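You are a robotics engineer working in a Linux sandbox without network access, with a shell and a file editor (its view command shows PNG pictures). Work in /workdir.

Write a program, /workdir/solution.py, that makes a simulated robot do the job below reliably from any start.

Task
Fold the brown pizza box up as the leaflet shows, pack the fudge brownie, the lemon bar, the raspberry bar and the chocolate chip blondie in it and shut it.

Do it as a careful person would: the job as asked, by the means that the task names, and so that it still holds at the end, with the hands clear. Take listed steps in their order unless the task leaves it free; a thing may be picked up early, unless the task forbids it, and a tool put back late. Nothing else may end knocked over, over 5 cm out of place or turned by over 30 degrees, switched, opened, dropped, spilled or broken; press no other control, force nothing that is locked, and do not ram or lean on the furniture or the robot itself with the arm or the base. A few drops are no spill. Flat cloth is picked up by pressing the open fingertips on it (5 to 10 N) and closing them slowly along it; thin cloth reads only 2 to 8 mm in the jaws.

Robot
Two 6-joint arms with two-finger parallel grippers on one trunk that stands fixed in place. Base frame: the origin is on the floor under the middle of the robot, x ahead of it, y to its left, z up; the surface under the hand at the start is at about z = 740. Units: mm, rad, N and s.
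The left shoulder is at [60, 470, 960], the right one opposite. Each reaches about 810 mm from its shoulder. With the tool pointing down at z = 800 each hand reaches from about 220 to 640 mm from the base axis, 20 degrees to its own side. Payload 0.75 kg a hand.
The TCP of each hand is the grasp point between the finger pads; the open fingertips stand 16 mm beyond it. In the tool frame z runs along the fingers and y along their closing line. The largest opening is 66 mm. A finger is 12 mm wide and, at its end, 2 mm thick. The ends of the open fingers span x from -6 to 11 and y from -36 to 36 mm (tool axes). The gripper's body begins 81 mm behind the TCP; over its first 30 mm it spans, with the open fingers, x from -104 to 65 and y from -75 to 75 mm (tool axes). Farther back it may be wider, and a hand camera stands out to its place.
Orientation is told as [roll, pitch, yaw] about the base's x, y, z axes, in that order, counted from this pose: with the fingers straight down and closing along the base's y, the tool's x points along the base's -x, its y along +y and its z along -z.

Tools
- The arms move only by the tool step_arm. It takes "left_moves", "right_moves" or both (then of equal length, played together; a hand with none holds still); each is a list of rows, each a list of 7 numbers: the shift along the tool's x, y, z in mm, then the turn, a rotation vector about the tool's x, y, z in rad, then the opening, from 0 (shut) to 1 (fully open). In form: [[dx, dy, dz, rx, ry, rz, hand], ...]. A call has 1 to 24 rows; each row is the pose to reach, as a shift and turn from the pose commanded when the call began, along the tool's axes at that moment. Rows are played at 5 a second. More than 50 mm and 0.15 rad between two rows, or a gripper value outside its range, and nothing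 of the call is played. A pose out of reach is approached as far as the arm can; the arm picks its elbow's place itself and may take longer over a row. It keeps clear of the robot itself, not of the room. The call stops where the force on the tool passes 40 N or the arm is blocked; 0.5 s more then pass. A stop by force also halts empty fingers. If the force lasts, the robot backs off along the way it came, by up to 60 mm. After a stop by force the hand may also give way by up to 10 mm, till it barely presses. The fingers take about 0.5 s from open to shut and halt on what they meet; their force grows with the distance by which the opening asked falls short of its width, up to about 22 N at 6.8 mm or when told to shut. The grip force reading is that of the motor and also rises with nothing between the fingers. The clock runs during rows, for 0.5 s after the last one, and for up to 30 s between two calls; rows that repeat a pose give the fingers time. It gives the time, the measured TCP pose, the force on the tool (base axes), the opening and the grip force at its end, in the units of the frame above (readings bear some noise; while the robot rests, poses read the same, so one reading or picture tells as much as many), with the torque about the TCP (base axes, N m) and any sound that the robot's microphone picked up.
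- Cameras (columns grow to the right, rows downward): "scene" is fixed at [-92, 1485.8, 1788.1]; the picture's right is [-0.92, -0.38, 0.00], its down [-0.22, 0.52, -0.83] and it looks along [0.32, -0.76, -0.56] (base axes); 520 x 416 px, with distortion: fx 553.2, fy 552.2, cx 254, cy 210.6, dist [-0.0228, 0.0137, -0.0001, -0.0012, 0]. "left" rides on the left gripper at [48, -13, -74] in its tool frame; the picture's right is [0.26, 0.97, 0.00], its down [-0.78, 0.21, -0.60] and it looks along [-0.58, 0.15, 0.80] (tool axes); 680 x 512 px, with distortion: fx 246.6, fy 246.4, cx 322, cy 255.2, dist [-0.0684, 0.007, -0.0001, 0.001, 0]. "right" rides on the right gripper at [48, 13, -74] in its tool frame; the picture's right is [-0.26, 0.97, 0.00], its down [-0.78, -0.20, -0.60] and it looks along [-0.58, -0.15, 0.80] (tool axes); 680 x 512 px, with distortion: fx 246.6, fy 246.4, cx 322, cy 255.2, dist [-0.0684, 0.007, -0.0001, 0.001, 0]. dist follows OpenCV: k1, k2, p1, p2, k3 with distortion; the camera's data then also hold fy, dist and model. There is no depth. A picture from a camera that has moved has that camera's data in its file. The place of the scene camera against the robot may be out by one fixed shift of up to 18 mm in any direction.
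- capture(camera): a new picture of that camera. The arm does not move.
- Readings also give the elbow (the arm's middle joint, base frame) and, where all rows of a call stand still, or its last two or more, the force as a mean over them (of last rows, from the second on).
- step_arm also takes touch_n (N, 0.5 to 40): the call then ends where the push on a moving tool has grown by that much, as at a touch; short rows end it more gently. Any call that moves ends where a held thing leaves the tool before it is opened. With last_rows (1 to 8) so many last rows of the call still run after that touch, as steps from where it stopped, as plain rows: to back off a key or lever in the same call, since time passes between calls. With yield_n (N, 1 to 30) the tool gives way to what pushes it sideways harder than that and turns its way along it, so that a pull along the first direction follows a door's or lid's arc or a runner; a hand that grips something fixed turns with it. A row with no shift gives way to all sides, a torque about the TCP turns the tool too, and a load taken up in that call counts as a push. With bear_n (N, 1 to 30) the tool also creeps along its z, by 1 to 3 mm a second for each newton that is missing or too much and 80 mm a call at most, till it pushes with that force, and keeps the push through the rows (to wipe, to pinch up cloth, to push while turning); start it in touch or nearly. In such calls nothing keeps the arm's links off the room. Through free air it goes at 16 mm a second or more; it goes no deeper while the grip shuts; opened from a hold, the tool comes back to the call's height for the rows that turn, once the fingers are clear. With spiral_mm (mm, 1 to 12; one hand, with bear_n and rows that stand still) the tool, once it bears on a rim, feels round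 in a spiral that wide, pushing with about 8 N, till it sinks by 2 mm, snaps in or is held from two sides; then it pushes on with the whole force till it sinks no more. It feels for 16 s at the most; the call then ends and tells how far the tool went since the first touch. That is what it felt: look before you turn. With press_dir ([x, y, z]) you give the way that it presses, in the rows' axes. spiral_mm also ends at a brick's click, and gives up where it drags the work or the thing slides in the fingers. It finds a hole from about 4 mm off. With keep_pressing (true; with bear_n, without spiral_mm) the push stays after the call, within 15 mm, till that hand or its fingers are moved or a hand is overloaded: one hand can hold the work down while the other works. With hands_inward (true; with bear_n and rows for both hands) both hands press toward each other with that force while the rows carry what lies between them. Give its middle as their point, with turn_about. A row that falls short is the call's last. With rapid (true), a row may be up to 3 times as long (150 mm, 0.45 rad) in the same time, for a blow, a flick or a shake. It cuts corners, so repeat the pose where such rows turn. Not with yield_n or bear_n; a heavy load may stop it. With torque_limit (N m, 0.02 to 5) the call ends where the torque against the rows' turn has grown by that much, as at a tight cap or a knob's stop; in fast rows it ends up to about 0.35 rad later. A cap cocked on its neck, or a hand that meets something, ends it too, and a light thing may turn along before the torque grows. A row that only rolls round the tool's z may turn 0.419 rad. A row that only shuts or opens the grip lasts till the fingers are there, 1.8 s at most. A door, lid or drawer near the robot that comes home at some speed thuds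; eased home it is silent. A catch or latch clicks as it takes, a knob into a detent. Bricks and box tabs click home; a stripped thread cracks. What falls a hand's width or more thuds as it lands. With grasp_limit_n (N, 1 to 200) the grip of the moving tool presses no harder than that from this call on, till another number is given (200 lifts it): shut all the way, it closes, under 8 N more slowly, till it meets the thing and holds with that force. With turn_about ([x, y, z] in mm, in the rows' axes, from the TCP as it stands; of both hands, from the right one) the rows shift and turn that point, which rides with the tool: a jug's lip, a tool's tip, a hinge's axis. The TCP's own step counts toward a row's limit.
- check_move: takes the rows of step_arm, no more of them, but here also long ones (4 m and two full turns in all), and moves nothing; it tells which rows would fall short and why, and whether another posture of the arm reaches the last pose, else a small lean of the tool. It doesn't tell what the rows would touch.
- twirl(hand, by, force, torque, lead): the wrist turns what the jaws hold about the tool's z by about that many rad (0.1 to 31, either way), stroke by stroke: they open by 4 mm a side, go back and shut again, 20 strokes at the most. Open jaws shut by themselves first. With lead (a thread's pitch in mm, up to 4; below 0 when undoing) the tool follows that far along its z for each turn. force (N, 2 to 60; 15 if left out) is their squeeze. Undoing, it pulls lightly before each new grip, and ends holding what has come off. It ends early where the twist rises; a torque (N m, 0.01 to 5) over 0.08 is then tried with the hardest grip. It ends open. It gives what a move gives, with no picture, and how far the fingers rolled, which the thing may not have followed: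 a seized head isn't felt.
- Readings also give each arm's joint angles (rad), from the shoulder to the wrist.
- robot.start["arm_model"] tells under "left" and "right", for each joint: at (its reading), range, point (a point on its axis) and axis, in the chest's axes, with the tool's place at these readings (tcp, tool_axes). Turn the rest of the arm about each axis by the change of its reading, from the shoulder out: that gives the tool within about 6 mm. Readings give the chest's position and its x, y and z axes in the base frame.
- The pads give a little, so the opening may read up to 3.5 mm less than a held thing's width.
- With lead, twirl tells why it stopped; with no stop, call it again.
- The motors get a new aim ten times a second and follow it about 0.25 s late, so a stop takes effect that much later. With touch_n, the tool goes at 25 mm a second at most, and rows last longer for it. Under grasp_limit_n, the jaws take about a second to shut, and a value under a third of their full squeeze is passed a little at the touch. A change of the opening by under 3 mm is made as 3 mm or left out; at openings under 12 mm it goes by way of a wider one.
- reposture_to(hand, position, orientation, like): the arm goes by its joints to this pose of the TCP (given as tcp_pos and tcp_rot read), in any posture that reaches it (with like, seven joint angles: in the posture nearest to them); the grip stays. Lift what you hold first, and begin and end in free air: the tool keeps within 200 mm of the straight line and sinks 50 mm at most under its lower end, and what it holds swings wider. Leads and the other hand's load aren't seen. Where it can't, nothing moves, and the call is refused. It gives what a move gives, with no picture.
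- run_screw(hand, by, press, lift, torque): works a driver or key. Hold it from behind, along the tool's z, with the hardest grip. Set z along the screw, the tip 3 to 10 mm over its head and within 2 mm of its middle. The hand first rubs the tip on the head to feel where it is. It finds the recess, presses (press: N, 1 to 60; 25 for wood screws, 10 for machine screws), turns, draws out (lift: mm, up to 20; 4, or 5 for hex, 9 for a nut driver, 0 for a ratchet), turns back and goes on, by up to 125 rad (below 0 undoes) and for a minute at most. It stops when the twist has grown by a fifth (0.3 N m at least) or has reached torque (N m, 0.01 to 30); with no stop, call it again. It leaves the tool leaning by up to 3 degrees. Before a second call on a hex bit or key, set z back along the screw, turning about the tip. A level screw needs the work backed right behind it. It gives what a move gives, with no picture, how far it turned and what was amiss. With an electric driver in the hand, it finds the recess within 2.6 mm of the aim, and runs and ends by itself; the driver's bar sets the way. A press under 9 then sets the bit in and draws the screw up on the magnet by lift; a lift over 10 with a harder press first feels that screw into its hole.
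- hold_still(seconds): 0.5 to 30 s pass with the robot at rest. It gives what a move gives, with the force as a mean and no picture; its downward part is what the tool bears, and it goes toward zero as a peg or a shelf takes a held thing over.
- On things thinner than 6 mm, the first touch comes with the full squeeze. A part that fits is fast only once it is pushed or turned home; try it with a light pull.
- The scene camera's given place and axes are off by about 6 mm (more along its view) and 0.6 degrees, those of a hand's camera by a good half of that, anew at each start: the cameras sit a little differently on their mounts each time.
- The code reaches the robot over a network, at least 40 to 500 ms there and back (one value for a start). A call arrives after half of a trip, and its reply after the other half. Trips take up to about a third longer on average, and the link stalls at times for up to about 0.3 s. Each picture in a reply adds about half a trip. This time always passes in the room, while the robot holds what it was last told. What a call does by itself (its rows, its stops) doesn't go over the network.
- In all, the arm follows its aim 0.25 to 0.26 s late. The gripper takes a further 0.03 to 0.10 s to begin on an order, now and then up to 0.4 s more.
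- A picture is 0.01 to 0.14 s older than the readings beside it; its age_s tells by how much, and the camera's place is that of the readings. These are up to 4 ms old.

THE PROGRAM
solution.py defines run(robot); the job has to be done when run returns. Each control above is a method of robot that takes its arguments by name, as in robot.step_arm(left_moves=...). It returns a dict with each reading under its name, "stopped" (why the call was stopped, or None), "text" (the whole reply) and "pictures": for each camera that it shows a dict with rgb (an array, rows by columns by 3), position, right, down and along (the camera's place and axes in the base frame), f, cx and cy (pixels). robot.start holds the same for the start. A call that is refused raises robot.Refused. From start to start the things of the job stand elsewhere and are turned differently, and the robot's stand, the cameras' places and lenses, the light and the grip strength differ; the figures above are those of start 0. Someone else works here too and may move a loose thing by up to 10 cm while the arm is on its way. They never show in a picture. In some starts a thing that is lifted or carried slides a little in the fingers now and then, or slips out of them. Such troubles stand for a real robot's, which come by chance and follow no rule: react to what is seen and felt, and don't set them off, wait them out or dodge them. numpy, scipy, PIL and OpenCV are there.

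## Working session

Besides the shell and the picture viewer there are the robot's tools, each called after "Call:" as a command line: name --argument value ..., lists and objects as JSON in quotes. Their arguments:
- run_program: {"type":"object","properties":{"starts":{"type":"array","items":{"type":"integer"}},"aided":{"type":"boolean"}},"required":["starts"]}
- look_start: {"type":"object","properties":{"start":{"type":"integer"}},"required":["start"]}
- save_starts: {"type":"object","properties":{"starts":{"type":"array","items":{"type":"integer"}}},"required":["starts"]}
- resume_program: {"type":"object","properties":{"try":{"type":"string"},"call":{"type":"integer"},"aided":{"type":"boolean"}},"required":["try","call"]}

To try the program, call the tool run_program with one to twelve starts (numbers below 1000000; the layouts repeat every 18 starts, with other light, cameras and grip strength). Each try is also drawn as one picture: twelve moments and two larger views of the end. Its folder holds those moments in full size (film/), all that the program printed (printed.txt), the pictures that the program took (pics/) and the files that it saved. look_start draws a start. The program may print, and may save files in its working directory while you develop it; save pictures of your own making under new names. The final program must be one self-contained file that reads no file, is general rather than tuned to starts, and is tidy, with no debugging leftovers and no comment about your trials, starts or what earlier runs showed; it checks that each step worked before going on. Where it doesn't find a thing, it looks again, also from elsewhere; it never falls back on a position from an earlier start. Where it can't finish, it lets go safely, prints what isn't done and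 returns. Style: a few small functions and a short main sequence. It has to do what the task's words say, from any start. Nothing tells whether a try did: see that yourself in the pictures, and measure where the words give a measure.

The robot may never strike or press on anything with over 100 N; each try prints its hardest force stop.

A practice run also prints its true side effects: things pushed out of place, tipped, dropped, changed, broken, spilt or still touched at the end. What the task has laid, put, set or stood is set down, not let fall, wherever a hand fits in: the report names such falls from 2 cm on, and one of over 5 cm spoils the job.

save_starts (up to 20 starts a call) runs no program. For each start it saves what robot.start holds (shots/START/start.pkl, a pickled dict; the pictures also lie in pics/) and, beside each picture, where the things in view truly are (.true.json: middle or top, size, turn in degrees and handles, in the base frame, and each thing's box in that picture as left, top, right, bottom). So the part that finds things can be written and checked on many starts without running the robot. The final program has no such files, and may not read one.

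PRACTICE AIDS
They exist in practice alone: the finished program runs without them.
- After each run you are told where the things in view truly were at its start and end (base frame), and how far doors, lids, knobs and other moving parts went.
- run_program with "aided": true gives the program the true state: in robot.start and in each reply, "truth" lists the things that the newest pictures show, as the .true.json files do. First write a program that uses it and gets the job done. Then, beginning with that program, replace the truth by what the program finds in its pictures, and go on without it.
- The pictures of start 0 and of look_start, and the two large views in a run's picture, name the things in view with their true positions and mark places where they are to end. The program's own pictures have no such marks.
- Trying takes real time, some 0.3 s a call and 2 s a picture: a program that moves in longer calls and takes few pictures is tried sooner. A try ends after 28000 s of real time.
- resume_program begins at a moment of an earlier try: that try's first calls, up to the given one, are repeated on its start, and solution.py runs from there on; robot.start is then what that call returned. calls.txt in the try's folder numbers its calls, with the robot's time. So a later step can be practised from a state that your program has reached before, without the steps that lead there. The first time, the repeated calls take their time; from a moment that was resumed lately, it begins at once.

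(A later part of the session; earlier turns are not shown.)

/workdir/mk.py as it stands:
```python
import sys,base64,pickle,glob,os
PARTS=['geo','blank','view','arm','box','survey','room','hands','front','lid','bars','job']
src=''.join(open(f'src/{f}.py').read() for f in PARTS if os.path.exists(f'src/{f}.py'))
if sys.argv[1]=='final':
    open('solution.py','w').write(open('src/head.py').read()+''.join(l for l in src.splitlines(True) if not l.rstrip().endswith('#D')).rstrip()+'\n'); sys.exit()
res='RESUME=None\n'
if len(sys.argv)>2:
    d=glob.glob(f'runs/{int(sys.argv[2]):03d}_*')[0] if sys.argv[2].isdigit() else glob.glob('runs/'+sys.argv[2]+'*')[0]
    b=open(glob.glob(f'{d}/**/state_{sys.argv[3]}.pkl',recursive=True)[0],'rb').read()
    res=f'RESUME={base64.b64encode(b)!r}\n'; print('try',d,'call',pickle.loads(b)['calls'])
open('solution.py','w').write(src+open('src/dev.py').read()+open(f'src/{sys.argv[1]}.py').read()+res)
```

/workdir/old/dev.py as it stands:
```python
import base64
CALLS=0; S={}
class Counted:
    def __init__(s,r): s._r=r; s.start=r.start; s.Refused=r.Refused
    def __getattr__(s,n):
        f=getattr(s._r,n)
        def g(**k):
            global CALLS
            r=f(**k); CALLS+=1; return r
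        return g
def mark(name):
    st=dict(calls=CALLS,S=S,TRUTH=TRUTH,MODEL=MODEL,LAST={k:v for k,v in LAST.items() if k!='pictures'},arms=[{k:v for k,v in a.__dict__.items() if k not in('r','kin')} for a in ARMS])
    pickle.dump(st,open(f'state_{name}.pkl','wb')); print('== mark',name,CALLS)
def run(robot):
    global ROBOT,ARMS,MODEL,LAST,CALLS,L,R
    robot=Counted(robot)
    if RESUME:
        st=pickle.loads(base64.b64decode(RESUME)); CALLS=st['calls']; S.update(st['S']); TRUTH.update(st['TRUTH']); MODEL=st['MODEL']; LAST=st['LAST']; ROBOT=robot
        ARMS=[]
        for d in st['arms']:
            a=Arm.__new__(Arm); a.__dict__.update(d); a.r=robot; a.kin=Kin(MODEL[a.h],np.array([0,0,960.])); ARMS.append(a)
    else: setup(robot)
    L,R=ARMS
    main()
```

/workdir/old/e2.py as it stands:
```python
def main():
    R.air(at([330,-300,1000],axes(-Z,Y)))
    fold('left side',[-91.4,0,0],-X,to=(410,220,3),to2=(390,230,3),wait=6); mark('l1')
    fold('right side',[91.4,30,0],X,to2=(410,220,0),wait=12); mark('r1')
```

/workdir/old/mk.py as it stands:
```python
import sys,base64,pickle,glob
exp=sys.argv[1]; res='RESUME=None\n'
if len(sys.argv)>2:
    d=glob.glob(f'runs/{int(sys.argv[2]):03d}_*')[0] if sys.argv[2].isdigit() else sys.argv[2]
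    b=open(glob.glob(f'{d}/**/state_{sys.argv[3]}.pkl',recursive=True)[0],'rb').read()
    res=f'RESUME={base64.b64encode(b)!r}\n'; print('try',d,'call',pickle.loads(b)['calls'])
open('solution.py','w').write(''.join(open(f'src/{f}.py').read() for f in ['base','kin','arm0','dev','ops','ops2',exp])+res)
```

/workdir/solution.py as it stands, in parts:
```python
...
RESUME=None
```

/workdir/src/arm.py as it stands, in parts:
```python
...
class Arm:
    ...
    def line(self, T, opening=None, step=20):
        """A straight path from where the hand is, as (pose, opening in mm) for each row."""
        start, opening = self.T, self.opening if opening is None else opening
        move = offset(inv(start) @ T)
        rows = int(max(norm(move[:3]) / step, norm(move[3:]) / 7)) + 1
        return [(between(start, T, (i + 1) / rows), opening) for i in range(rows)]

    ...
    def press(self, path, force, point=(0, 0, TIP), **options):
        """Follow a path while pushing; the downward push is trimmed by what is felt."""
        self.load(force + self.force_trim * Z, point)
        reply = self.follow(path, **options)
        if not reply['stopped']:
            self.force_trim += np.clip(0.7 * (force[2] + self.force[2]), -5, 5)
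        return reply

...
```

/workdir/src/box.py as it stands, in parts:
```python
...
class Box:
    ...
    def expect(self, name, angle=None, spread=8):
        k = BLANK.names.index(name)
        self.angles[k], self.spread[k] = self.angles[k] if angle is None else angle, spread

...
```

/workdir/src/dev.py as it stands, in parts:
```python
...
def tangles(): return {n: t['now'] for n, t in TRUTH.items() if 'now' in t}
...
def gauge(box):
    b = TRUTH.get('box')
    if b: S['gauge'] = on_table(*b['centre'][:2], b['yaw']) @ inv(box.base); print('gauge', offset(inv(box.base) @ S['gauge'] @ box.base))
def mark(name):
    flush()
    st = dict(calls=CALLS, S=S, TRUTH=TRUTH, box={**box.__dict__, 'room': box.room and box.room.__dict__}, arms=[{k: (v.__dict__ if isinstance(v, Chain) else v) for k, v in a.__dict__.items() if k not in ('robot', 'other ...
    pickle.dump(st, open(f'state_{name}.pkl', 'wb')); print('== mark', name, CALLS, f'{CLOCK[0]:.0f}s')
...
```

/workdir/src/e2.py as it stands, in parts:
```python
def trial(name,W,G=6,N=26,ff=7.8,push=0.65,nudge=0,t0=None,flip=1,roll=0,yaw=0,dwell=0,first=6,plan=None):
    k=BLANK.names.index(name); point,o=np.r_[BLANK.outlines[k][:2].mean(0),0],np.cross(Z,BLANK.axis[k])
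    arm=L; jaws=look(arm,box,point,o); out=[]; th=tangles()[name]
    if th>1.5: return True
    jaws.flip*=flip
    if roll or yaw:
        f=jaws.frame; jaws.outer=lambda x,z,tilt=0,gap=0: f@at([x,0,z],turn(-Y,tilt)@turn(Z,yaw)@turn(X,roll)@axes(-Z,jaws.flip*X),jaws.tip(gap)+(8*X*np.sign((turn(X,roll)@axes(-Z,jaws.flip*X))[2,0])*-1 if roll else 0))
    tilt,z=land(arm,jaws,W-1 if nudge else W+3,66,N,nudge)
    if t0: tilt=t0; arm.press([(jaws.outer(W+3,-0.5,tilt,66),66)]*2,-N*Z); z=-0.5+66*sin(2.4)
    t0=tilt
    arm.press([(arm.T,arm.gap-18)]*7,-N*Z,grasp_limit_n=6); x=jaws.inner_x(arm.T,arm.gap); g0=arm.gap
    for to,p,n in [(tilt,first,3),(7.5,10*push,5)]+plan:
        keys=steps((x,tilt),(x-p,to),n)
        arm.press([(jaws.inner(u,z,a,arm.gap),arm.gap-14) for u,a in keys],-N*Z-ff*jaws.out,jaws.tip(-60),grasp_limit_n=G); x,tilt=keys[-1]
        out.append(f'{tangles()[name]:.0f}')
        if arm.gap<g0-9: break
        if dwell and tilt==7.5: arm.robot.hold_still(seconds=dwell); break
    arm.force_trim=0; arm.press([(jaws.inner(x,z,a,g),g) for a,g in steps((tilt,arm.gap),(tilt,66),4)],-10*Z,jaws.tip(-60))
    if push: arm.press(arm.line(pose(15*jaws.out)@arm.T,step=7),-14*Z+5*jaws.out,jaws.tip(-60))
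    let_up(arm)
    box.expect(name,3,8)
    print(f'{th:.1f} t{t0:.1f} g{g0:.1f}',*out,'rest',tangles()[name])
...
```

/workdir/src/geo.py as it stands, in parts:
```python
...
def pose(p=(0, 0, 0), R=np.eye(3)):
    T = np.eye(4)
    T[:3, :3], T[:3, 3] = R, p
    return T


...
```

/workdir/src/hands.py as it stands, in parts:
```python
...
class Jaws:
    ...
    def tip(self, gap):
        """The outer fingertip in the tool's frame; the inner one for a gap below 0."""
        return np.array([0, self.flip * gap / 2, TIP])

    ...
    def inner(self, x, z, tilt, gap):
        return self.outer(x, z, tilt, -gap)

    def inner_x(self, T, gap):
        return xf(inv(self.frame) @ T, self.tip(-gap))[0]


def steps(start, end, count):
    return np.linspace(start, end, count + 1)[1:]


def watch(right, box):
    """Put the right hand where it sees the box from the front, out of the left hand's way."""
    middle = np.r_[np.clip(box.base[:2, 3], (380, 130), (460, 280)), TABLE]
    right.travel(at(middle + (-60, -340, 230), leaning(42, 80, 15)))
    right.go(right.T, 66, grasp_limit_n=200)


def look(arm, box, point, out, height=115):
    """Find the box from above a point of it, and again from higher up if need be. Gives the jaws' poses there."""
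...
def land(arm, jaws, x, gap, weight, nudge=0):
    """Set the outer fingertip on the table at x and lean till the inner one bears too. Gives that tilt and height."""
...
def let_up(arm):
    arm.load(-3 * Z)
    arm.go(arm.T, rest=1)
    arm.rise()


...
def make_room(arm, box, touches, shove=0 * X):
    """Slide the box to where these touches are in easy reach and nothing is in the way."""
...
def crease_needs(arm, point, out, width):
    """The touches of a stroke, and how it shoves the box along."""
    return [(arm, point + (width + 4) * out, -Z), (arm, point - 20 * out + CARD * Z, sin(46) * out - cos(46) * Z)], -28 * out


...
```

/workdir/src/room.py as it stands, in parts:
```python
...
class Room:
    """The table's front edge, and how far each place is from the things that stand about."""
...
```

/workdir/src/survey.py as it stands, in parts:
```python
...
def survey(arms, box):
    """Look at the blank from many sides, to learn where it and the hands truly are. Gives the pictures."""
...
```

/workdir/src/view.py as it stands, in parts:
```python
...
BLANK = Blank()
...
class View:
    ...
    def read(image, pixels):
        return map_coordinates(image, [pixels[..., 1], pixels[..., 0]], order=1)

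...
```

Call:
run_program --starts '[0,4,5,12]' --aided true

```text
start 0: the program ran to its end; ended at 247 s after 186 calls; force stops 0; side effects: none; picture: runs/092_start0/film.png
truly, at the start (base frame, mm): brown pizza box middle [458.0, 199.0, 741.0], turned 17.0 degrees; fudge brownie middle [595.0, -283.0, 754.0], turned 74.0 degrees; brown pizza box inside top [457.0, 201.0, 743.0], turned 17.0 degrees; lemon bar middle [619.0, -213.0, 754.0], turned 72.0 degrees; raspberry bar middle [491.0, -247.0, 754.0], turned 70.0 degrees; chocolate chip blondie middle [515.0, -177.0, 754.0], turned 68.0 degrees; brown pizza box left front ear middle [380.0, 48.0, 741.0], turned to -0.0 degrees (shut 90.0, open 0.0); brown pizza box left side middle [345.0, 165.0, 741.0], turned to 0.0 degrees (shut 90.0, open 0.0); brown pizza box front wall middle [493.0, 81.0, 741.0], turned to -0.0 degrees (shut 90.0, open 0.0); brown pizza box left back ear middle [309.0, 282.0, 741.0], turned to 0.0 degrees (shut 90.0, open 0.0); brown pizza box wall top middle [502.0, 52.0, 741.0], turned to -0.0 degrees (shut 90.0, open 0.0); brown pizza box inner wall middle [510.0, 24.0, 741.0], turned to -0.0 degrees (shut 90.0, open 0.0); air vent middle [360.0, -395.0, 751.0], turned -90.0 degrees; bottle collar middle [450.0, -395.0, 752.0], turned -90.0 degrees; small baking sheet middle [555.0, -230.0, 746.0], turned 71.0 degrees; brown pizza box back wall middle [422.0, 317.0, 741.0], turned to -0.0 degrees (shut 90.0, open 0.0)
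truly, at the end (base frame, mm): brown pizza box middle [432.0, 185.0, 742.0], turned 15.0 degrees; fudge brownie middle [595.0, -283.0, 754.0], turned 74.0 degrees; brown pizza box inside top [431.0, 187.0, 743.0], turned 15.0 degrees; lemon bar middle [619.0, -213.0, 754.0], turned 72.0 degrees; raspberry bar middle [491.0, -247.0, 754.0], turned 70.0 degrees; chocolate chip blondie middle [515.0, -177.0, 754.0], turned 68.0 degrees; brown pizza box right side middle [545.0, 216.0, 747.0], turned to 12.1 degrees (shut 90.0, open 0.0); brown pizza box right back ear middle [513.0, 335.0, 747.0], turned to 0.0 degrees (shut 90.0, open 0.0); brown pizza box right front ear middle [577.0, 98.0, 747.0], turned to 0.0 degrees (shut 90.0, open 0.0); brown pizza box back wall middle [399.0, 304.0, 742.0], turned to 0.0 degrees (shut 90.0, open 0.0); brown pizza box front wall middle [464.0, 67.0, 742.0], turned to 0.1 degrees (shut 90.0, open 0.0); box leaflet middle [746.0, 147.0, 873.0], turned -92.0 degrees; brown pizza box wall top middle [472.0, 38.0, 742.0], turned to -0.0 degrees (shut 90.0, open 0.0); brown pizza box inner wall middle [480.0, 9.0, 742.0], turned to -0.0 degrees (shut 90.0, open 0.0); brown pizza box left side middle [318.0, 154.0, 743.0], turned to 3.0 degrees (shut 90.0, open 0.0); brown pizza box right lid wing middle [471.0, 450.0, 742.0], turned to 0.0 degrees (shut 90.0, open 0.0)
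truly, parts that move: brown pizza box left front ear turns from 90 (shut) to 0 (open) degrees: -0 at the start, -0 to 0.1 on the way, 0.1 at the end; brown pizza box left side turns from 90 (shut) to 0 (open) degrees: 0 at the start, 0 to 18.3 on the way, 3 at the end; brown pizza box front wall turns from 90 (shut) to 0 (open) degrees: -0 at the start, -0 to 0.1 on the way, 0.1 at the end; brown pizza box left back ear turns from 90 (shut) to 0 (open) degrees: 0 at the start, 0 to 0 on the way, 0 at the end; brown pizza box wall top turns from 90 (shut) to 0 (open) degrees: -0 at the start, -0 to -0 on the way, -0 at the end; brown pizza box inner wall turns from 90 (shut) to 0 (open) degrees: -0 at the start, -0 to -0 on the way, -0 at the end; brown pizza box back wall turns from 90 (shut) to 0 (open) degrees: -0 at the start, -0 to -0 on the way, 0 at the end; brown pizza box right lid wing turns from 90 (shut) to 0 (open) degrees: 0 at the start, 0 to 0 on the way, 0 at the end
misfit [2.6 2.7 2.4 2.8 3.8 2.3 1.4 0.9 2.  1.  0.9]
   plan 0.2 15.2 [430. 190.] 16 0
left STEP 0.0 t-2.8 g65.0 -0 11 13 14 15 0 rest 0.1
left FINE 0.1 t-2.5 g65.3 0 12 12 14 14 16 17 18 3 rest 2.9
left CONT 
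right CONT 0.0 t-2.5 g62.1 1 12 16 1 rest 1.3
right STEP 1.3 t-2.2 g63.0 2 14 16 18 20 21 23 24 26 27 29 31 32 rest 12.1
right FINE

start 4: the program ran to its end; ended at 303 s after 202 calls; force stops 1, the hardest at 40 N; side effects: none; picture: runs/092_start4/film.png
truly, at the start (base frame, mm): brown pizza box middle [355.0, 160.0, 741.0], turned -21.0 degrees; fudge brownie middle [498.0, -179.0, 754.0], turned 107.0 degrees; brown pizza box inside top [356.0, 162.0, 743.0], turned -21.0 degrees; lemon bar middle [480.0, -106.0, 754.0], turned 105.0 degrees; raspberry bar middle [391.0, -205.0, 754.0], turned 103.0 degrees; chocolate chip blondie middle [373.0, -132.0, 754.0], turned 101.0 degrees; brown pizza box left side middle [245.0, 202.0, 741.0], turned to 0.0 degrees (shut 90.0, open 0.0); brown pizza box front wall middle [312.0, 45.0, 741.0], turned to -0.0 degrees (shut 90.0, open 0.0); small baking sheet middle [435.0, -156.0, 746.0], turned 104.0 degrees; brown pizza box wall top middle [301.0, 17.0, 741.0], turned to -0.0 degrees (shut 90.0, open 0.0); brown pizza box left front ear middle [202.0, 87.0, 741.0], turned to -0.0 degrees (shut 90.0, open 0.0); brown pizza box right side middle [466.0, 118.0, 741.0], turned to 0.0 degrees (shut 90.0, open 0.0); brown pizza box back wall middle [399.0, 275.0, 741.0], turned to -0.0 degrees (shut 90.0, open 0.0); brown pizza box inner wall middle [291.0, -11.0, 741.0], turned to -0.0 degrees (shut 90.0, open 0.0); brown pizza box right front ear middle [422.0, 4.0, 741.0], turned to -0.0 degrees (shut 90.0, open 0.0); brown pizza box left back ear middle [289.0, 317.0, 741.0], turned to 0.0 degrees (shut 90.0, open 0.0)
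truly, at the end (base frame, mm): brown pizza box middle [371.0, 189.0, 742.0], turned -21.0 degrees; fudge brownie middle [498.0, -179.0, 754.0], turned 107.0 degrees; brown pizza box inside top [372.0, 191.0, 743.0], turned -21.0 degrees; lemon bar middle [480.0, -106.0, 754.0], turned 105.0 degrees; raspberry bar middle [391.0, -205.0, 754.0], turned 103.0 degrees; chocolate chip blondie middle [373.0, -132.0, 754.0], turned 101.0 degrees; brown pizza box right side middle [481.0, 147.0, 744.0], turned to 5.5 degrees (shut 90.0, open 0.0); brown pizza box right back ear middle [525.0, 261.0, 744.0], turned to 0.0 degrees (shut 90.0, open 0.0); brown pizza box right front ear middle [437.0, 32.0, 744.0], turned to 0.0 degrees (shut 90.0, open 0.0); brown pizza box back wall middle [415.0, 304.0, 742.0], turned to 0.0 degrees (shut 90.0, open 0.0); brown pizza box front wall middle [327.0, 74.0, 742.0], turned to 0.0 degrees (shut 90.0, open 0.0); brown pizza box wall top middle [316.0, 46.0, 742.0], turned to -0.0 degrees (shut 90.0, open 0.0); brown pizza box inner wall middle [306.0, 19.0, 742.0], turned to -0.0 degrees (shut 90.0, open 0.0); brown pizza box left side middle [261.0, 231.0, 743.0], turned to 2.8 degrees (shut 90.0, open 0.0); small baking sheet middle [435.0, -156.0, 746.0], turned 104.0 degrees; box leaflet middle [724.0, 48.0, 873.0], turned -88.0 degrees
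truly, parts that move: brown pizza box left side turns from 90 (shut) to 0 (open) degrees: 0 at the start, 0 to 17.9 on the way, 2.8 at the end; brown pizza box front wall turns from 90 (shut) to 0 (open) degrees: -0 at the start, -0 to 0.1 on the way, 0 at the end; brown pizza box wall top turns from 90 (shut) to 0 (open) degrees: -0 at the start, -0 to -0 on the way, -0 at the end; brown pizza box left front ear turns from 90 (shut) to 0 (open) degrees: -0 at the start, -0 to -0 on the way, 0 at the end; brown pizza box right side turns from 90 (shut) to 0 (open) degrees: 0 at the start, 0 to 21 on the way, 5.5 at the end; brown pizza box back wall turns from 90 (shut) to 0 (open) degrees: -0 at the start, -0 to -0 on the way, 0 at the end; brown pizza box inner wall turns from 90 (shut) to 0 (open) degrees: -0 at the start, -0 to -0 on the way, -0 at the end; brown pizza box right front ear turns from 90 (shut) to 0 (open) degrees: -0 at the start, -0 to -0 on the way, 0 at the end
misfit [1.5 2.3 1.3 2.  3.4 4.2 1.1 0.5 0.9 1.7 1. ]
   plan 2.7 49.8 [410. 200.] -21 0
left STEP    ! 87 ['stopped in row 3 (left hand): the force on the tool passed its limit at 40 N (the readings are from after the stop); the commanded pose is now the measured one']
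0.0 t-2.2 g61.6 1 0 rest 0.4
left FINE 0.4 t-2.5 g61.1 1 12 13 14 15 16 17 18 3 rest 2.7
   plan 2.0 3.6 [410. 200.] -20 0
left CONT 
   plan 0.3 8.4 [370. 190.] -20 0
right CONT 0.0 t-2.5 g62.9 1 12 17 21 6 rest 5.5
right STEP

start 5: the program ran to its end; ended at 233 s after 194 calls; force stops 0; side effects: none; picture: runs/092_start5/film.png
truly, at the start (base frame, mm): brown pizza box middle [328.0, 285.0, 741.0], turned 12.0 degrees; fudge brownie middle [584.0, -174.0, 754.0], turned 98.0 degrees; brown pizza box inside top [327.0, 286.0, 743.0], turned 12.0 degrees; lemon bar middle [578.0, -99.0, 754.0], turned 96.0 degrees; raspberry bar middle [475.0, -184.0, 754.0], turned 94.0 degrees; chocolate chip blondie middle [468.0, -109.0, 754.0], turned 92.0 degrees; air vent middle [360.0, -295.0, 751.0], turned -90.0 degrees; bottle collar middle [450.0, -295.0, 752.0], turned -90.0 degrees; small baking sheet middle [526.0, -141.0, 746.0], turned 95.0 degrees; travel cap middle [535.0, -310.0, 761.0], turned -90.0 degrees; training bottle middle [435.0, -390.0, 789.0], turned -90.0 degrees; bottle nipple middle [350.0, -380.0, 758.0], turned -90.0 degrees; handle ring middle [275.0, -350.0, 757.0], turned -90.0 degrees; brown pizza box wall top middle [360.0, 135.0, 741.0], turned to -0.0 degrees (shut 90.0, open 0.0); brown pizza box front wall middle [354.0, 164.0, 741.0], turned to -0.0 degrees (shut 90.0, open 0.0); brown pizza box inner wall middle [366.0, 106.0, 741.0], turned to -0.0 degrees (shut 90.0, open 0.0)
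truly, at the end (base frame, mm): brown pizza box middle [428.0, 239.0, 742.0], turned 13.0 degrees; fudge brownie middle [584.0, -174.0, 754.0], turned 98.0 degrees; brown pizza box inside top [427.0, 241.0, 743.0], turned 13.0 degrees; lemon bar middle [578.0, -99.0, 754.0], turned 96.0 degrees; raspberry bar middle [475.0, -184.0, 754.0], turned 94.0 degrees; chocolate chip blondie middle [468.0, -109.0, 754.0], turned 92.0 degrees; brown pizza box right side middle [543.0, 265.0, 744.0], turned to 4.9 degrees (shut 90.0, open 0.0); brown pizza box right back ear middle [516.0, 385.0, 744.0], turned to 0.0 degrees (shut 90.0, open 0.0); brown pizza box right front ear middle [569.0, 146.0, 744.0], turned to 0.0 degrees (shut 90.0, open 0.0); box leaflet middle [720.0, 234.0, 873.0], turned -76.0 degrees; brown pizza box back wall middle [401.0, 360.0, 742.0], turned to 0.0 degrees (shut 90.0, open 0.0); brown pizza box front wall middle [455.0, 119.0, 742.0], turned to 0.1 degrees (shut 90.0, open 0.0); brown pizza box wall top middle [461.0, 90.0, 742.0], turned to -0.0 degrees (shut 90.0, open 0.0); brown pizza box inner wall middle [467.0, 61.0, 742.0], turned to -0.0 degrees (shut 90.0, open 0.0); brown pizza box left side middle [312.0, 214.0, 742.0], turned to 0.0 degrees (shut 90.0, open 0.0); brown pizza box right lid wing middle [479.0, 502.0, 742.0], turned to 0.0 degrees (shut 90.0, open 0.0)
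truly, parts that move: brown pizza box wall top turns from 90 (shut) to 0 (open) degrees: -0 at the start, -0 to -0 on the way, -0 at the end; brown pizza box front wall turns from 90 (shut) to 0 (open) degrees: -0 at the start, -0 to 0.1 on the way, 0.1 at the end; brown pizza box inner wall turns from 90 (shut) to 0 (open) degrees: -0 at the start, -0 to -0 on the way, -0 at the end; brown pizza box left front ear turns from 90 (shut) to 0 (open) degrees: -0 at the start, -0 to -0 on the way, 0 at the end; brown pizza box right lid wing turns from 90 (shut) to 0 (open) degrees: 0 at the start, 0 to 0 on the way, 0 at the end; brown pizza box right back ear turns from 90 (shut) to 0 (open) degrees: 0 at the start, 0 to 0 on the way, 0 at the end; brown pizza box lid turns from 90 (shut) to 0 (open) degrees: -0 at the start, -0 to -0 on the way, 0 at the end; brown pizza box back wall turns from 90 (shut) to 0 (open) degrees: -0 at the start, -0 to -0 on the way, 0 at the end
misfit [3.1 3.8 1.8 2.1 1.4 1.5 1.1 1.1 1.  1.7 0.7]
   plan 0.7 135.5 [430. 240.] 11 0
left STEP 0.0 t-2.2 g61.2 0 10 12 13 0 rest 0.1
left FINE 0.1 t-2.2 g62.2 0 11 0 rest 0.0
left CONT 0.0 t-2.5 g62.2 0 11 0 rest 0.1
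left STEP 0.1 t-2.5 g62.0 0 11 0 rest 0.0
right CONT 0.0 t-2.5 g61.5 1 12 17 21 5 rest 4.9
right STEP

start 12: the program ran to its end; ended at 198 s after 155 calls; force stops 0; side effects: none; picture: runs/092_start12/film.png
truly, at the start (base frame, mm): brown pizza box middle [507.0, 284.0, 741.0], turned -3.0 degrees; fudge brownie middle [387.0, -63.0, 754.0], turned -112.0 degrees; brown pizza box inside top [507.0, 286.0, 743.0], turned -3.0 degrees; lemon bar middle [355.0, -132.0, 754.0], turned -114.0 degrees; raspberry bar middle [486.0, -110.0, 754.0], turned -116.0 degrees; chocolate chip blondie middle [455.0, -178.0, 754.0], turned -118.0 degrees; small baking sheet middle [421.0, -121.0, 746.0], turned -115.0 degrees; brown pizza box left side middle [389.0, 291.0, 741.0], turned to 0.0 degrees (shut 90.0, open 0.0); brown pizza box left front ear middle [382.0, 168.0, 741.0], turned to -0.0 degrees (shut 90.0, open 0.0); air vent middle [410.0, -295.0, 751.0], turned -90.0 degrees; brown pizza box front wall middle [499.0, 161.0, 741.0], turned to -0.0 degrees (shut 90.0, open 0.0); brown pizza box wall top middle [498.0, 131.0, 741.0], turned to -0.0 degrees (shut 90.0, open 0.0); brown pizza box left back ear middle [396.0, 413.0, 741.0], turned to 0.0 degrees (shut 90.0, open 0.0); brown pizza box inner wall middle [496.0, 102.0, 741.0], turned to -0.0 degrees (shut 90.0, open 0.0); brown pizza box back wall middle [514.0, 407.0, 741.0], turned to -0.0 degrees (shut 90.0, open 0.0); handle ring middle [325.0, -350.0, 757.0], turned -90.0 degrees
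truly, at the end (base frame, mm): brown pizza box middle [436.0, 290.0, 742.0], turned -4.0 degrees; fudge brownie middle [387.0, -63.0, 754.0], turned -112.0 degrees; brown pizza box inside top [436.0, 292.0, 743.0], turned -4.0 degrees; lemon bar middle [355.0, -132.0, 754.0], turned -114.0 degrees; raspberry bar middle [486.0, -110.0, 754.0], turned -116.0 degrees; chocolate chip blondie middle [455.0, -178.0, 754.0], turned -118.0 degrees; brown pizza box right side middle [554.0, 282.0, 745.0], turned to 7.2 degrees (shut 90.0, open 0.0); brown pizza box right back ear middle [562.0, 404.0, 745.0], turned to 0.0 degrees (shut 90.0, open 0.0); brown pizza box right front ear middle [545.0, 160.0, 745.0], turned to 0.0 degrees (shut 90.0, open 0.0); brown pizza box back wall middle [444.0, 413.0, 741.0], turned to -0.0 degrees (shut 90.0, open 0.0); brown pizza box front wall middle [427.0, 167.0, 742.0], turned to 0.0 degrees (shut 90.0, open 0.0); brown pizza box wall top middle [425.0, 137.0, 742.0], turned to -0.0 degrees (shut 90.0, open 0.0); small baking sheet middle [421.0, -121.0, 746.0], turned -115.0 degrees; brown pizza box inner wall middle [423.0, 108.0, 742.0], turned to -0.0 degrees (shut 90.0, open 0.0); box leaflet middle [788.0, 207.0, 873.0], turned -96.0 degrees; brown pizza box left side middle [318.0, 298.0, 744.0], turned to 4.3 degrees (shut 90.0, open 0.0)
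truly, parts that move: brown pizza box left side turns from 90 (shut) to 0 (open) degrees: 0 at the start, 0 to 20.2 on the way, 4.3 at the end; brown pizza box left front ear turns from 90 (shut) to 0 (open) degrees: -0 at the start, -0 to -0 on the way, 0 at the end; brown pizza box front wall turns from 90 (shut) to 0 (open) degrees: -0 at the start, -0 to 0.1 on the way, 0 at the end; brown pizza box wall top turns from 90 (shut) to 0 (open) degrees: -0 at the start, -0 to -0 on the way, -0 at the end; brown pizza box left back ear turns from 90 (shut) to 0 (open) degrees: 0 at the start, 0 to 0.1 on the way, 0.1 at the end; brown pizza box inner wall turns from 90 (shut) to 0 (open) degrees: -0 at the start, -0 to -0 on the way, -0 at the end; brown pizza box back wall turns from 90 (shut) to 0 (open) degrees: -0 at the start, -0 to -0 on the way, -0 at the end; brown pizza box left lid wing turns from 90 (shut) to 0 (open) degrees: 0 at the start, 0 to 0 on the way, 0 at the end
misfit [1.3 2.8 1.5 1.6 2.3 2.6 1.2 1.5 1.2 1.5 1.1]
   plan 0.2 6.0 [490. 290.] -3 0
left STEP 0.0 t-2.5 g61.0 0 11 12 14 16 17 18 20 4 rest 4.3
left FINE 
   plan 0.3 26.8 [450. 290.] -3 0
right CONT 0.0 t-2.2 g62.2 1 12 17 21 7 rest 7.2
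right STEP
```

```bash
cd /workdir && python - <<'E'
s=open('src/e2.py').read()
i=s.index('STEP=')
s=s[:i].replace("plan=None)","plan=[(a,1,1) for a in np.arange(9,25,1.5)],y=0)").replace("arm=L; jaws=look","point=point+y*Y; arm=L; jaws=look").replace("if th>1.5: return True","if th>1.0: return True").replace("f'{tangles()[name]:.0f}'","f'{tangles()[name]:.1f}'+(f'e{tangles()[\"left front ear\"]:.0f}' if y else '')")+'''V=[dict(),dict(G=10),dict(G=7.5,push=0,ff=0,first=0),dict(N=16,G=7.5,ff=5),dict(dwell=30),dict(t0=-3.3,ff=13),dict(nudge=8),dict(yaw=15),dict(roll=20),dict(flip=-1)]
def main():
    global compare
    if not RESUME:
        views=survey((L,R),box); gauge(box); box.room=Room(views,box); watch(R,box)
        make_room(L,box,*crease_needs(L,-91.4*X,-X,53)); mark('d')
    compare=lambda *a:None
    for v in V:
        make_room(L,box,*crease_needs(L,-91.4*X,-X,53)); print(v,end=' ')
        if trial('left',53,**v): break
'''
s=s.replace("if dwell and","if not push: plan=[(a,0,n) for a,_,n in plan]\n        if dwell and").replace("    for to,p,n in [","    if not push: plan=[(a,0,n) for a,_,n in plan]\n    for to,p,n in [")
open('src/e2.py','w').write(s)
E
python mk.py e2
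```

```text
(no output)
```

Call:
run_program --starts '[5]' --aided true

```text
start 5: the program ran to its end; ended at 339 s after 270 calls; force stops 1, the hardest at 44 N; side effects: none; picture: runs/093_start5/film.png
truly, at the start (base frame, mm): brown pizza box middle [328.0, 285.0, 741.0], turned 12.0 degrees; fudge brownie middle [584.0, -174.0, 754.0], turned 98.0 degrees; brown pizza box inside top [327.0, 286.0, 743.0], turned 12.0 degrees; lemon bar middle [578.0, -99.0, 754.0], turned 96.0 degrees; raspberry bar middle [475.0, -184.0, 754.0], turned 94.0 degrees; chocolate chip blondie middle [468.0, -109.0, 754.0], turned 92.0 degrees; air vent middle [360.0, -295.0, 751.0], turned -90.0 degrees; bottle collar middle [450.0, -295.0, 752.0], turned -90.0 degrees; small baking sheet middle [526.0, -141.0, 746.0], turned 95.0 degrees; travel cap middle [535.0, -310.0, 761.0], turned -90.0 degrees; training bottle middle [435.0, -390.0, 789.0], turned -90.0 degrees; bottle nipple middle [350.0, -380.0, 758.0], turned -90.0 degrees; handle ring middle [275.0, -350.0, 757.0], turned -90.0 degrees; brown pizza box wall top middle [360.0, 135.0, 741.0], turned to -0.0 degrees (shut 90.0, open 0.0); brown pizza box front wall middle [354.0, 164.0, 741.0], turned to -0.0 degrees (shut 90.0, open 0.0); brown pizza box inner wall middle [366.0, 106.0, 741.0], turned to -0.0 degrees (shut 90.0, open 0.0)
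truly, at the end (base frame, mm): brown pizza box middle [431.0, 242.0, 742.0], turned 9.0 degrees; fudge brownie middle [584.0, -174.0, 754.0], turned 98.0 degrees; brown pizza box inside top [431.0, 243.0, 743.0], turned 9.0 degrees; lemon bar middle [578.0, -99.0, 754.0], turned 96.0 degrees; raspberry bar middle [475.0, -184.0, 754.0], turned 94.0 degrees; chocolate chip blondie middle [468.0, -109.0, 754.0], turned 92.0 degrees; brown pizza box left side middle [314.0, 224.0, 743.0], turned to 2.5 degrees (shut 90.0, open 0.0); brown pizza box left back ear middle [296.0, 345.0, 743.0], turned to 0.1 degrees (shut 90.0, open 0.0); brown pizza box left front ear middle [333.0, 103.0, 743.0], turned to 0.1 degrees (shut 90.0, open 0.0); brown pizza box back wall middle [413.0, 364.0, 741.0], turned to -0.0 degrees (shut 90.0, open 0.0); brown pizza box front wall middle [450.0, 120.0, 742.0], turned to 0.0 degrees (shut 90.0, open 0.0); brown pizza box wall top middle [454.0, 90.0, 742.0], turned to -0.0 degrees (shut 90.0, open 0.0); brown pizza box inner wall middle [459.0, 61.0, 742.0], turned to -0.0 degrees (shut 90.0, open 0.0); brown pizza box right side middle [548.0, 260.0, 742.0], turned to 0.0 degrees (shut 90.0, open 0.0); brown pizza box left lid wing middle [288.0, 468.0, 742.0], turned to 0.0 degrees (shut 90.0, open 0.0); brown pizza box right back ear middle [530.0, 381.0, 742.0], turned to 0.0 degrees (shut 90.0, open 0.0)
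truly, parts that move: brown pizza box wall top turns from 90 (shut) to 0 (open) degrees: -0 at the start, -0 to -0 on the way, -0 at the end; brown pizza box front wall turns from 90 (shut) to 0 (open) degrees: -0 at the start, -0 to 0.1 on the way, 0 at the end; brown pizza box inner wall turns from 90 (shut) to 0 (open) degrees: -0 at the start, -0 to -0 on the way, -0 at the end; brown pizza box left front ear turns from 90 (shut) to 0 (open) degrees: -0 at the start, -0 to 0.1 on the way, 0.1 at the end; brown pizza box right lid wing turns from 90 (shut) to 0 (open) degrees: 0 at the start, 0 to 0 on the way, 0 at the end; brown pizza box right back ear turns from 90 (shut) to 0 (open) degrees: 0 at the start, 0 to 0 on the way, 0 at the end; brown pizza box lid turns from 90 (shut) to 0 (open) degrees: -0 at the start, -0 to -0 on the way, -0 at the end; brown pizza box back wall turns from 90 (shut) to 0 (open) degrees: -0 at the start, -0 to -0 on the way, -0 at the end
misfit [3.2 3.6 1.8 1.9 1.  1.6 0.9 0.7 0.9 1.6 0.7]
gauge [-10.3   5.6   0.    0.    0.    0.5]
   plan 0.7 134.6 [430. 240.] 11 0
46 52s  [339 281] 11 sh0.89 err [-0.2 -0.2] -0.1 
70 77s  [433 238] 13 sh0.90 err [-0.5  0.4] 0.1 
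== mark d 70 77s
{} 0.0 t-2.2 g61.2 0.1 9.5 0.0 rest 0.0
{'G': 10} 0.0 t-2.2 g62.0 0.2 0.1 rest 0.1
{'G': 7.5, 'push': 0, 'ff': 0, 'first': 0} 0.1 t-2.5 g62.5 0.1 11.7 13.3 14.5 0.1 rest 0.1
{'N': 16, 'G': 7.5, 'ff': 5} 0.1 t-2.5 g62.5 0.1 0.6 rest 0.6
{'dwell': 30} 0.6 t-2.2 g62.2 1.1 11.7 rest 0.0
   plan 0.1 2.3 [430. 240.] 12 0
{'t0': -3.3, 'ff': 13}    ! 231 ['stopped in row 3 (left hand): the force on the tool passed its limit at 44 N (the readings are from after the stop); the commanded pose is now the measured one']
0.0 t-3.3 g51.5 0.1 -0.0 rest 0.0
{'nudge': 8} 0.0 t-2.2 g64.8 0.1 11.7 12.9 15.0 16.6 18.3 2.5 2.5 rest 2.5
{'yaw': 15}
```

```bash
cd /workdir && python - <<'E'
s=open('src/e2.py').read()
i=s.index('V=[')
s=s[:i].replace("plan=[(a,1,1) for a in np.arange(9,25,1.5)]","plan=[(8.3,1,1),(8.3,1,3),(8.3,1,3)]").replace("G=6,N=26","G=10,N=26").replace("if th>1.0: return True","if th>1.5: return True").replace("[(tilt,first,3),(7.5,10*push,5)]","[(tilt,first,3),(2.5,5*push,3),(7.5,5*push,3)]")+'''V=[dict(),dict(roll=6),dict(roll=-6),dict(roll=20),dict(roll=-20),dict(yaw=12),dict(yaw=-12),dict(nudge=8),dict(nudge=8,push=0,ff=0,first=0),dict(t0=-1.8),dict(t0=-2.8),dict(first=0),dict(flip=-1)]
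def main():
    global compare
    compare=lambda *a:None
    for v in V:
        make_room(L,box,*crease_needs(L,-91.4*X,-X,53)); print(v,end=' ')
        if trial('left',53,**v): break
'''
open('src/e2.py','w').write(s)
E
python mk.py e2 093_start5 d
```

```text
try runs/093_start5 call 70
```

Call:
resume_program --try "runs/093_start5" --call 70 --aided true

```text
start 5: the program ran to its end; ended at 566 s after 409 calls; force stops 3, the hardest at 49 N; side effects: none; picture: runs/094_start5/film.png
truly, at the start (base frame, mm): brown pizza box middle [328.0, 285.0, 741.0], turned 12.0 degrees; fudge brownie middle [584.0, -174.0, 754.0], turned 98.0 degrees; brown pizza box inside top [327.0, 286.0, 743.0], turned 12.0 degrees; lemon bar middle [578.0, -99.0, 754.0], turned 96.0 degrees; raspberry bar middle [475.0, -184.0, 754.0], turned 94.0 degrees; chocolate chip blondie middle [468.0, -109.0, 754.0], turned 92.0 degrees; air vent middle [360.0, -295.0, 751.0], turned -90.0 degrees; bottle collar middle [450.0, -295.0, 752.0], turned -90.0 degrees; small baking sheet middle [526.0, -141.0, 746.0], turned 95.0 degrees; travel cap middle [535.0, -310.0, 761.0], turned -90.0 degrees; training bottle middle [435.0, -390.0, 789.0], turned -90.0 degrees; bottle nipple middle [350.0, -380.0, 758.0], turned -90.0 degrees; handle ring middle [275.0, -350.0, 757.0], turned -90.0 degrees; brown pizza box wall top middle [360.0, 135.0, 741.0], turned to -0.0 degrees (shut 90.0, open 0.0); brown pizza box front wall middle [354.0, 164.0, 741.0], turned to -0.0 degrees (shut 90.0, open 0.0); brown pizza box inner wall middle [366.0, 106.0, 741.0], turned to -0.0 degrees (shut 90.0, open 0.0)
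truly, at the end (base frame, mm): brown pizza box middle [427.0, 229.0, 742.0], turned 9.0 degrees; fudge brownie middle [584.0, -174.0, 754.0], turned 98.0 degrees; brown pizza box inside top [427.0, 231.0, 743.0], turned 9.0 degrees; lemon bar middle [578.0, -99.0, 754.0], turned 96.0 degrees; raspberry bar middle [475.0, -184.0, 754.0], turned 94.0 degrees; chocolate chip blondie middle [468.0, -109.0, 754.0], turned 92.0 degrees; brown pizza box left side middle [310.0, 211.0, 742.0], turned to 0.0 degrees (shut 90.0, open 0.0); brown pizza box left back ear middle [292.0, 332.0, 742.0], turned to 0.1 degrees (shut 90.0, open 0.0); brown pizza box left front ear middle [329.0, 90.0, 742.0], turned to 0.0 degrees (shut 90.0, open 0.0); brown pizza box back wall middle [408.0, 351.0, 741.0], turned to -0.0 degrees (shut 90.0, open 0.0); brown pizza box front wall middle [446.0, 107.0, 742.0], turned to 0.0 degrees (shut 90.0, open 0.0); brown pizza box wall top middle [450.0, 77.0, 742.0], turned to -0.0 degrees (shut 90.0, open 0.0); brown pizza box inner wall middle [455.0, 48.0, 742.0], turned to -0.0 degrees (shut 90.0, open 0.0); brown pizza box right side middle [544.0, 247.0, 742.0], turned to 0.0 degrees (shut 90.0, open 0.0); brown pizza box left lid wing middle [283.0, 454.0, 742.0], turned to 0.0 degrees (shut 90.0, open 0.0); brown pizza box right back ear middle [525.0, 368.0, 742.0], turned to 0.0 degrees (shut 90.0, open 0.0)
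truly, parts that move: brown pizza box wall top turns from 90 (shut) to 0 (open) degrees: -0 at the start, -0 to -0 on the way, -0 at the end; brown pizza box front wall turns from 90 (shut) to 0 (open) degrees: -0 at the start, -0 to 0.1 on the way, 0 at the end; brown pizza box inner wall turns from 90 (shut) to 0 (open) degrees: -0 at the start, -0 to -0 on the way, -0 at the end; brown pizza box left front ear turns from 90 (shut) to 0 (open) degrees: -0 at the start, -0 to -0 on the way, 0 at the end; brown pizza box right lid wing turns from 90 (shut) to 0 (open) degrees: 0 at the start, 0 to 0 on the way, 0 at the end; brown pizza box right back ear turns from 90 (shut) to 0 (open) degrees: 0 at the start, 0 to 0 on the way, 0 at the end; brown pizza box lid turns from 90 (shut) to 0 (open) degrees: -0 at the start, -0 to -0 on the way, -0 at the end; brown pizza box back wall turns from 90 (shut) to 0 (open) degrees: -0 at the start, -0 to -0 on the way, -0 at the end
{} 0.0 t-2.2 g61.5 0.2 5.2 9.7 0.0 rest 0.0
{'roll': 6} 0.0 t-2.5 g62.2 0.1 5.4 11.0 11.5 11.5 11.5 rest 0.0
{'roll': -6} 0.0 t-1.9 g62.5 0.3 5.0 0.0 rest 0.0
   plan 0.1 3.3 [430. 240.] 12 0
{'roll': 20}    ! 191 ['stopped in row 3 (left hand): the force on the tool passed its limit at 40 N (the readings are from after the stop); the commanded pose is now the measured one']
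0.0 t-2.2 g62.0 0.0 4.8 6.5 0.3 rest 0.3
{'roll': -20} 0.3 t-2.2 g61.8 0.2 5.2 9.1 0.0 rest 0.0
{'yaw': 12} 0.0 t-2.5 g61.0 0.0 5.3 0.3 rest 0.3
   plan 0.1 1.9 [430. 240.] 11 0
{'yaw': -12} 0.3 t-2.5 g63.8 0.0 5.1 10.1 0.0 rest 0.0
{'nudge': 8} 0.0 t-2.2 g64.8 0.1 5.6 11.1 0.0 rest 0.0
{'nudge': 8, 'push': 0, 'ff': 0, 'first': 0}    ! 347 ['stopped in row 2 (left hand): the force on the tool passed its limit at 49 N (the readings are from after the stop); the commanded pose is now the measured one']
0.0 t-1.9 g64.5 0.2 5.4 11.3 12.6 12.6 12.7 rest 0.0
   plan 0.2 3.3 [430. 230.] 9 0
{'t0': -1.8}    ! 392 ['stopped in row 3 (left hand): the force on the tool passed its limit at 41 N (the readings are from after the stop); the commanded pose is now the measured one']
0.0 t-1.8 g62.5 0.8 0.8 rest 0.8
{'t0': -2.8} 0.8 t-2.8 g61.8 0.8 6.6 11.9 12.6 12.7 12.7 rest 0.0
{'first': 0} 0.0 t-2.5 g62.2 0.1 5.8 11.0 12.3 12.3 12.2 rest 0.0
{'flip': -1} 0.0 t-2.2 g62.5 0.3 5.8 11.4 11.4 11.4 11.4 rest 0.0
```

```bash
cd /workdir && cat > src/e2.py <<'E'
SHORT=[(8.3,1),(8.3,3)]
LONG=[(a,1) for a in np.arange(9,25,1.5)]
def trial(name,W,G=10,N=26,ff=7.8,push=0.65,first=3,pre=1,plan=SHORT,lim=1.5):
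    k=BLANK.names.index(name); point,o=np.r_[BLANK.outlines[k][:2].mean(0),0],np.cross(Z,BLANK.axis[k])
    arm=L; jaws=look(arm,box,point,o); out=[]; th=tangles()[name]
    if th>lim: return True
    def note(t=''): out.append(f'{t}{tangles()[name]:.1f}')
    tilt,z=land(arm,jaws,W+2,66,N); t0=tilt; x0=x=jaws.inner_x(arm.T,66)
    def rock(to,p,n,gap,ff,**k):
        nonlocal x,tilt
        keys=steps((x,tilt),(x-p,to),n); w=arm.gap
        arm.press([(jaws.inner(u,z,a,w),gap) for u,a in keys],-N*Z-ff*jaws.out,jaws.tip(-60),**k); x,tilt=keys[-1]
    for i in range(pre):
        arm.press([(arm.T,arm.gap-18)]*7,-N*Z,grasp_limit_n=6); x=jaws.inner_x(arm.T,arm.gap)
        rock(t0+2,1,3,arm.gap-14,3); note('p')
        arm.press([(arm.T,66)]*4,-N*Z); x=jaws.inner_x(arm.T,arm.gap); note('o')
        rock(t0-0.2,0,3,66,0); note('d')
    arm.press([(arm.T,arm.gap-18)]*7,-N*Z,grasp_limit_n=6); x=jaws.inner_x(arm.T,arm.gap); g0=arm.gap; note('c')
    for to,n in [(2.5,4),(7.5,4)]+plan:
        rock(to,push*(to-tilt)+first*(to==2.5),n,arm.gap-14,ff,grasp_limit_n=G); note()
        if arm.gap<g0-9: break
    arm.force_trim=0; arm.press([(jaws.inner(x,z,a,g),g) for a,g in steps((tilt,arm.gap),(tilt,66),4)],-10*Z,jaws.tip(-60))
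    arm.press(arm.line(pose((x0-x)*jaws.out)@arm.T,step=7),-14*Z+5*jaws.out,jaws.tip(-60))
    let_up(arm)
    box.expect(name,3,8)
    print(f'{th:.1f} t{t0:.1f} g{g0:.1f}',*out,'rest',tangles()[name])
V=[dict(),dict(),dict(push=0.25,ff=3,first=1),dict(push=0.25,ff=3,first=1,pre=0),dict(push=0.25,ff=3,first=1,pre=0),dict(push=0.25,ff=3,first=1,G=7.5,plan=LONG),dict(G=6,plan=LONG)]
def main():
    global compare
    compare=lambda *a:None
    for v in V:
        make_room(L,box,*crease_needs(L,-91.4*X,-X,53)); print({k:v[k] for k in v if k!='plan'},end=' ')
        if trial('left',53,**v): break
E
python mk.py e2 093_start5 d
```

```text
try runs/093_start5 call 70
```

Call:
resume_program --try "runs/093_start5" --call 70 --aided true

```text
start 5: the program ran to its end; ended at 320 s after 199 calls; force stops 0; side effects: none; picture: runs/095_start5/film.png
truly, at the start (base frame, mm): brown pizza box middle [328.0, 285.0, 741.0], turned 12.0 degrees; fudge brownie middle [584.0, -174.0, 754.0], turned 98.0 degrees; brown pizza box inside top [327.0, 286.0, 743.0], turned 12.0 degrees; lemon bar middle [578.0, -99.0, 754.0], turned 96.0 degrees; raspberry bar middle [475.0, -184.0, 754.0], turned 94.0 degrees; chocolate chip blondie middle [468.0, -109.0, 754.0], turned 92.0 degrees; air vent middle [360.0, -295.0, 751.0], turned -90.0 degrees; bottle collar middle [450.0, -295.0, 752.0], turned -90.0 degrees; small baking sheet middle [526.0, -141.0, 746.0], turned 95.0 degrees; travel cap middle [535.0, -310.0, 761.0], turned -90.0 degrees; training bottle middle [435.0, -390.0, 789.0], turned -90.0 degrees; bottle nipple middle [350.0, -380.0, 758.0], turned -90.0 degrees; handle ring middle [275.0, -350.0, 757.0], turned -90.0 degrees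; brown pizza box wall top middle [360.0, 135.0, 741.0], turned to -0.0 degrees (shut 90.0, open 0.0); brown pizza box front wall middle [354.0, 164.0, 741.0], turned to -0.0 degrees (shut 90.0, open 0.0); brown pizza box inner wall middle [366.0, 106.0, 741.0], turned to -0.0 degrees (shut 90.0, open 0.0)
truly, at the end (base frame, mm): brown pizza box middle [422.0, 245.0, 741.0], turned 13.0 degrees; fudge brownie middle [584.0, -174.0, 754.0], turned 98.0 degrees; brown pizza box inside top [421.0, 247.0, 743.0], turned 13.0 degrees; lemon bar middle [578.0, -99.0, 754.0], turned 96.0 degrees; raspberry bar middle [475.0, -184.0, 754.0], turned 94.0 degrees; chocolate chip blondie middle [468.0, -109.0, 754.0], turned 92.0 degrees; brown pizza box left side middle [307.0, 219.0, 746.0], turned to 10.4 degrees (shut 90.0, open 0.0); brown pizza box left back ear middle [280.0, 339.0, 746.0], turned to 0.0 degrees (shut 90.0, open 0.0); brown pizza box left front ear middle [334.0, 100.0, 746.0], turned to -0.0 degrees (shut 90.0, open 0.0); brown pizza box back wall middle [394.0, 366.0, 742.0], turned to 0.0 degrees (shut 90.0, open 0.0); brown pizza box front wall middle [449.0, 125.0, 742.0], turned to 0.1 degrees (shut 90.0, open 0.0); brown pizza box wall top middle [455.0, 96.0, 742.0], turned to -0.0 degrees (shut 90.0, open 0.0); brown pizza box inner wall middle [462.0, 67.0, 742.0], turned to -0.0 degrees (shut 90.0, open 0.0); brown pizza box right side middle [537.0, 271.0, 742.0], turned to 0.0 degrees (shut 90.0, open 0.0); brown pizza box left lid wing middle [263.0, 460.0, 742.0], turned to 0.0 degrees (shut 90.0, open 0.0); brown pizza box right back ear middle [510.0, 391.0, 742.0], turned to 0.0 degrees (shut 90.0, open 0.0)
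truly, parts that move: brown pizza box wall top turns from 90 (shut) to 0 (open) degrees: -0 at the start, -0 to -0 on the way, -0 at the end; brown pizza box front wall turns from 90 (shut) to 0 (open) degrees: -0 at the start, -0 to 0.1 on the way, 0.1 at the end; brown pizza box inner wall turns from 90 (shut) to 0 (open) degrees: -0 at the start, -0 to -0 on the way, -0 at the end; brown pizza box back wall turns from 90 (shut) to 0 (open) degrees: -0 at the start, -0 to -0 on the way, 0 at the end; brown pizza box left side turns from 90 (shut) to 0 (open) degrees: 0 at the start, 0 to 31.3 on the way, 10.4 at the end; brown pizza box right side turns from 90 (shut) to 0 (open) degrees: 0 at the start, 0 to 0 on the way, 0 at the end; brown pizza box left back ear turns from 90 (shut) to 0 (open) degrees: 0 at the start, 0 to 0 on the way, 0 at the end; brown pizza box right back ear turns from 90 (shut) to 0 (open) degrees: 0 at the start, 0 to 0 on the way, 0 at the end
{} 0.0 t-2.2 g62.0 p2.7 o1.1 d1.1 c0.9 6.5 12.2 12.9 12.8 rest 0.1
{} 0.1 t-2.5 g63.8 p2.2 o1.2 d1.2 c1.2 6.2 11.6 12.6 12.7 rest 0.0
{'push': 0.25, 'ff': 3, 'first': 1} 0.0 t-2.5 g61.5 p2.4 o1.2 d1.2 c1.1 7.8 13.4 14.2 14.4 rest 0.1
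   plan 0.1 3.9 [430. 240.] 12 0
{'push': 0.25, 'ff': 3, 'first': 1, 'pre': 0} 0.0 t-2.5 g62.0 c0.1 5.8 12.3 13.1 13.2 rest 0.1
{'push': 0.25, 'ff': 3, 'first': 1, 'pre': 0} 0.1 t-2.5 g63.2 c0.1 6.1 12.3 13.1 13.1 rest 0.0
{'push': 0.25, 'ff': 3, 'first': 1, 'G': 7.5} 0.0 t-2.2 g62.5 p2.3 o1.2 d1.2 c0.9 7.0 13.4 15.1 16.7 18.6 20.5 22.2 24.0 24.0 25.7 27.8 29.5 31.3 rest 10.4
{'G': 6}
```

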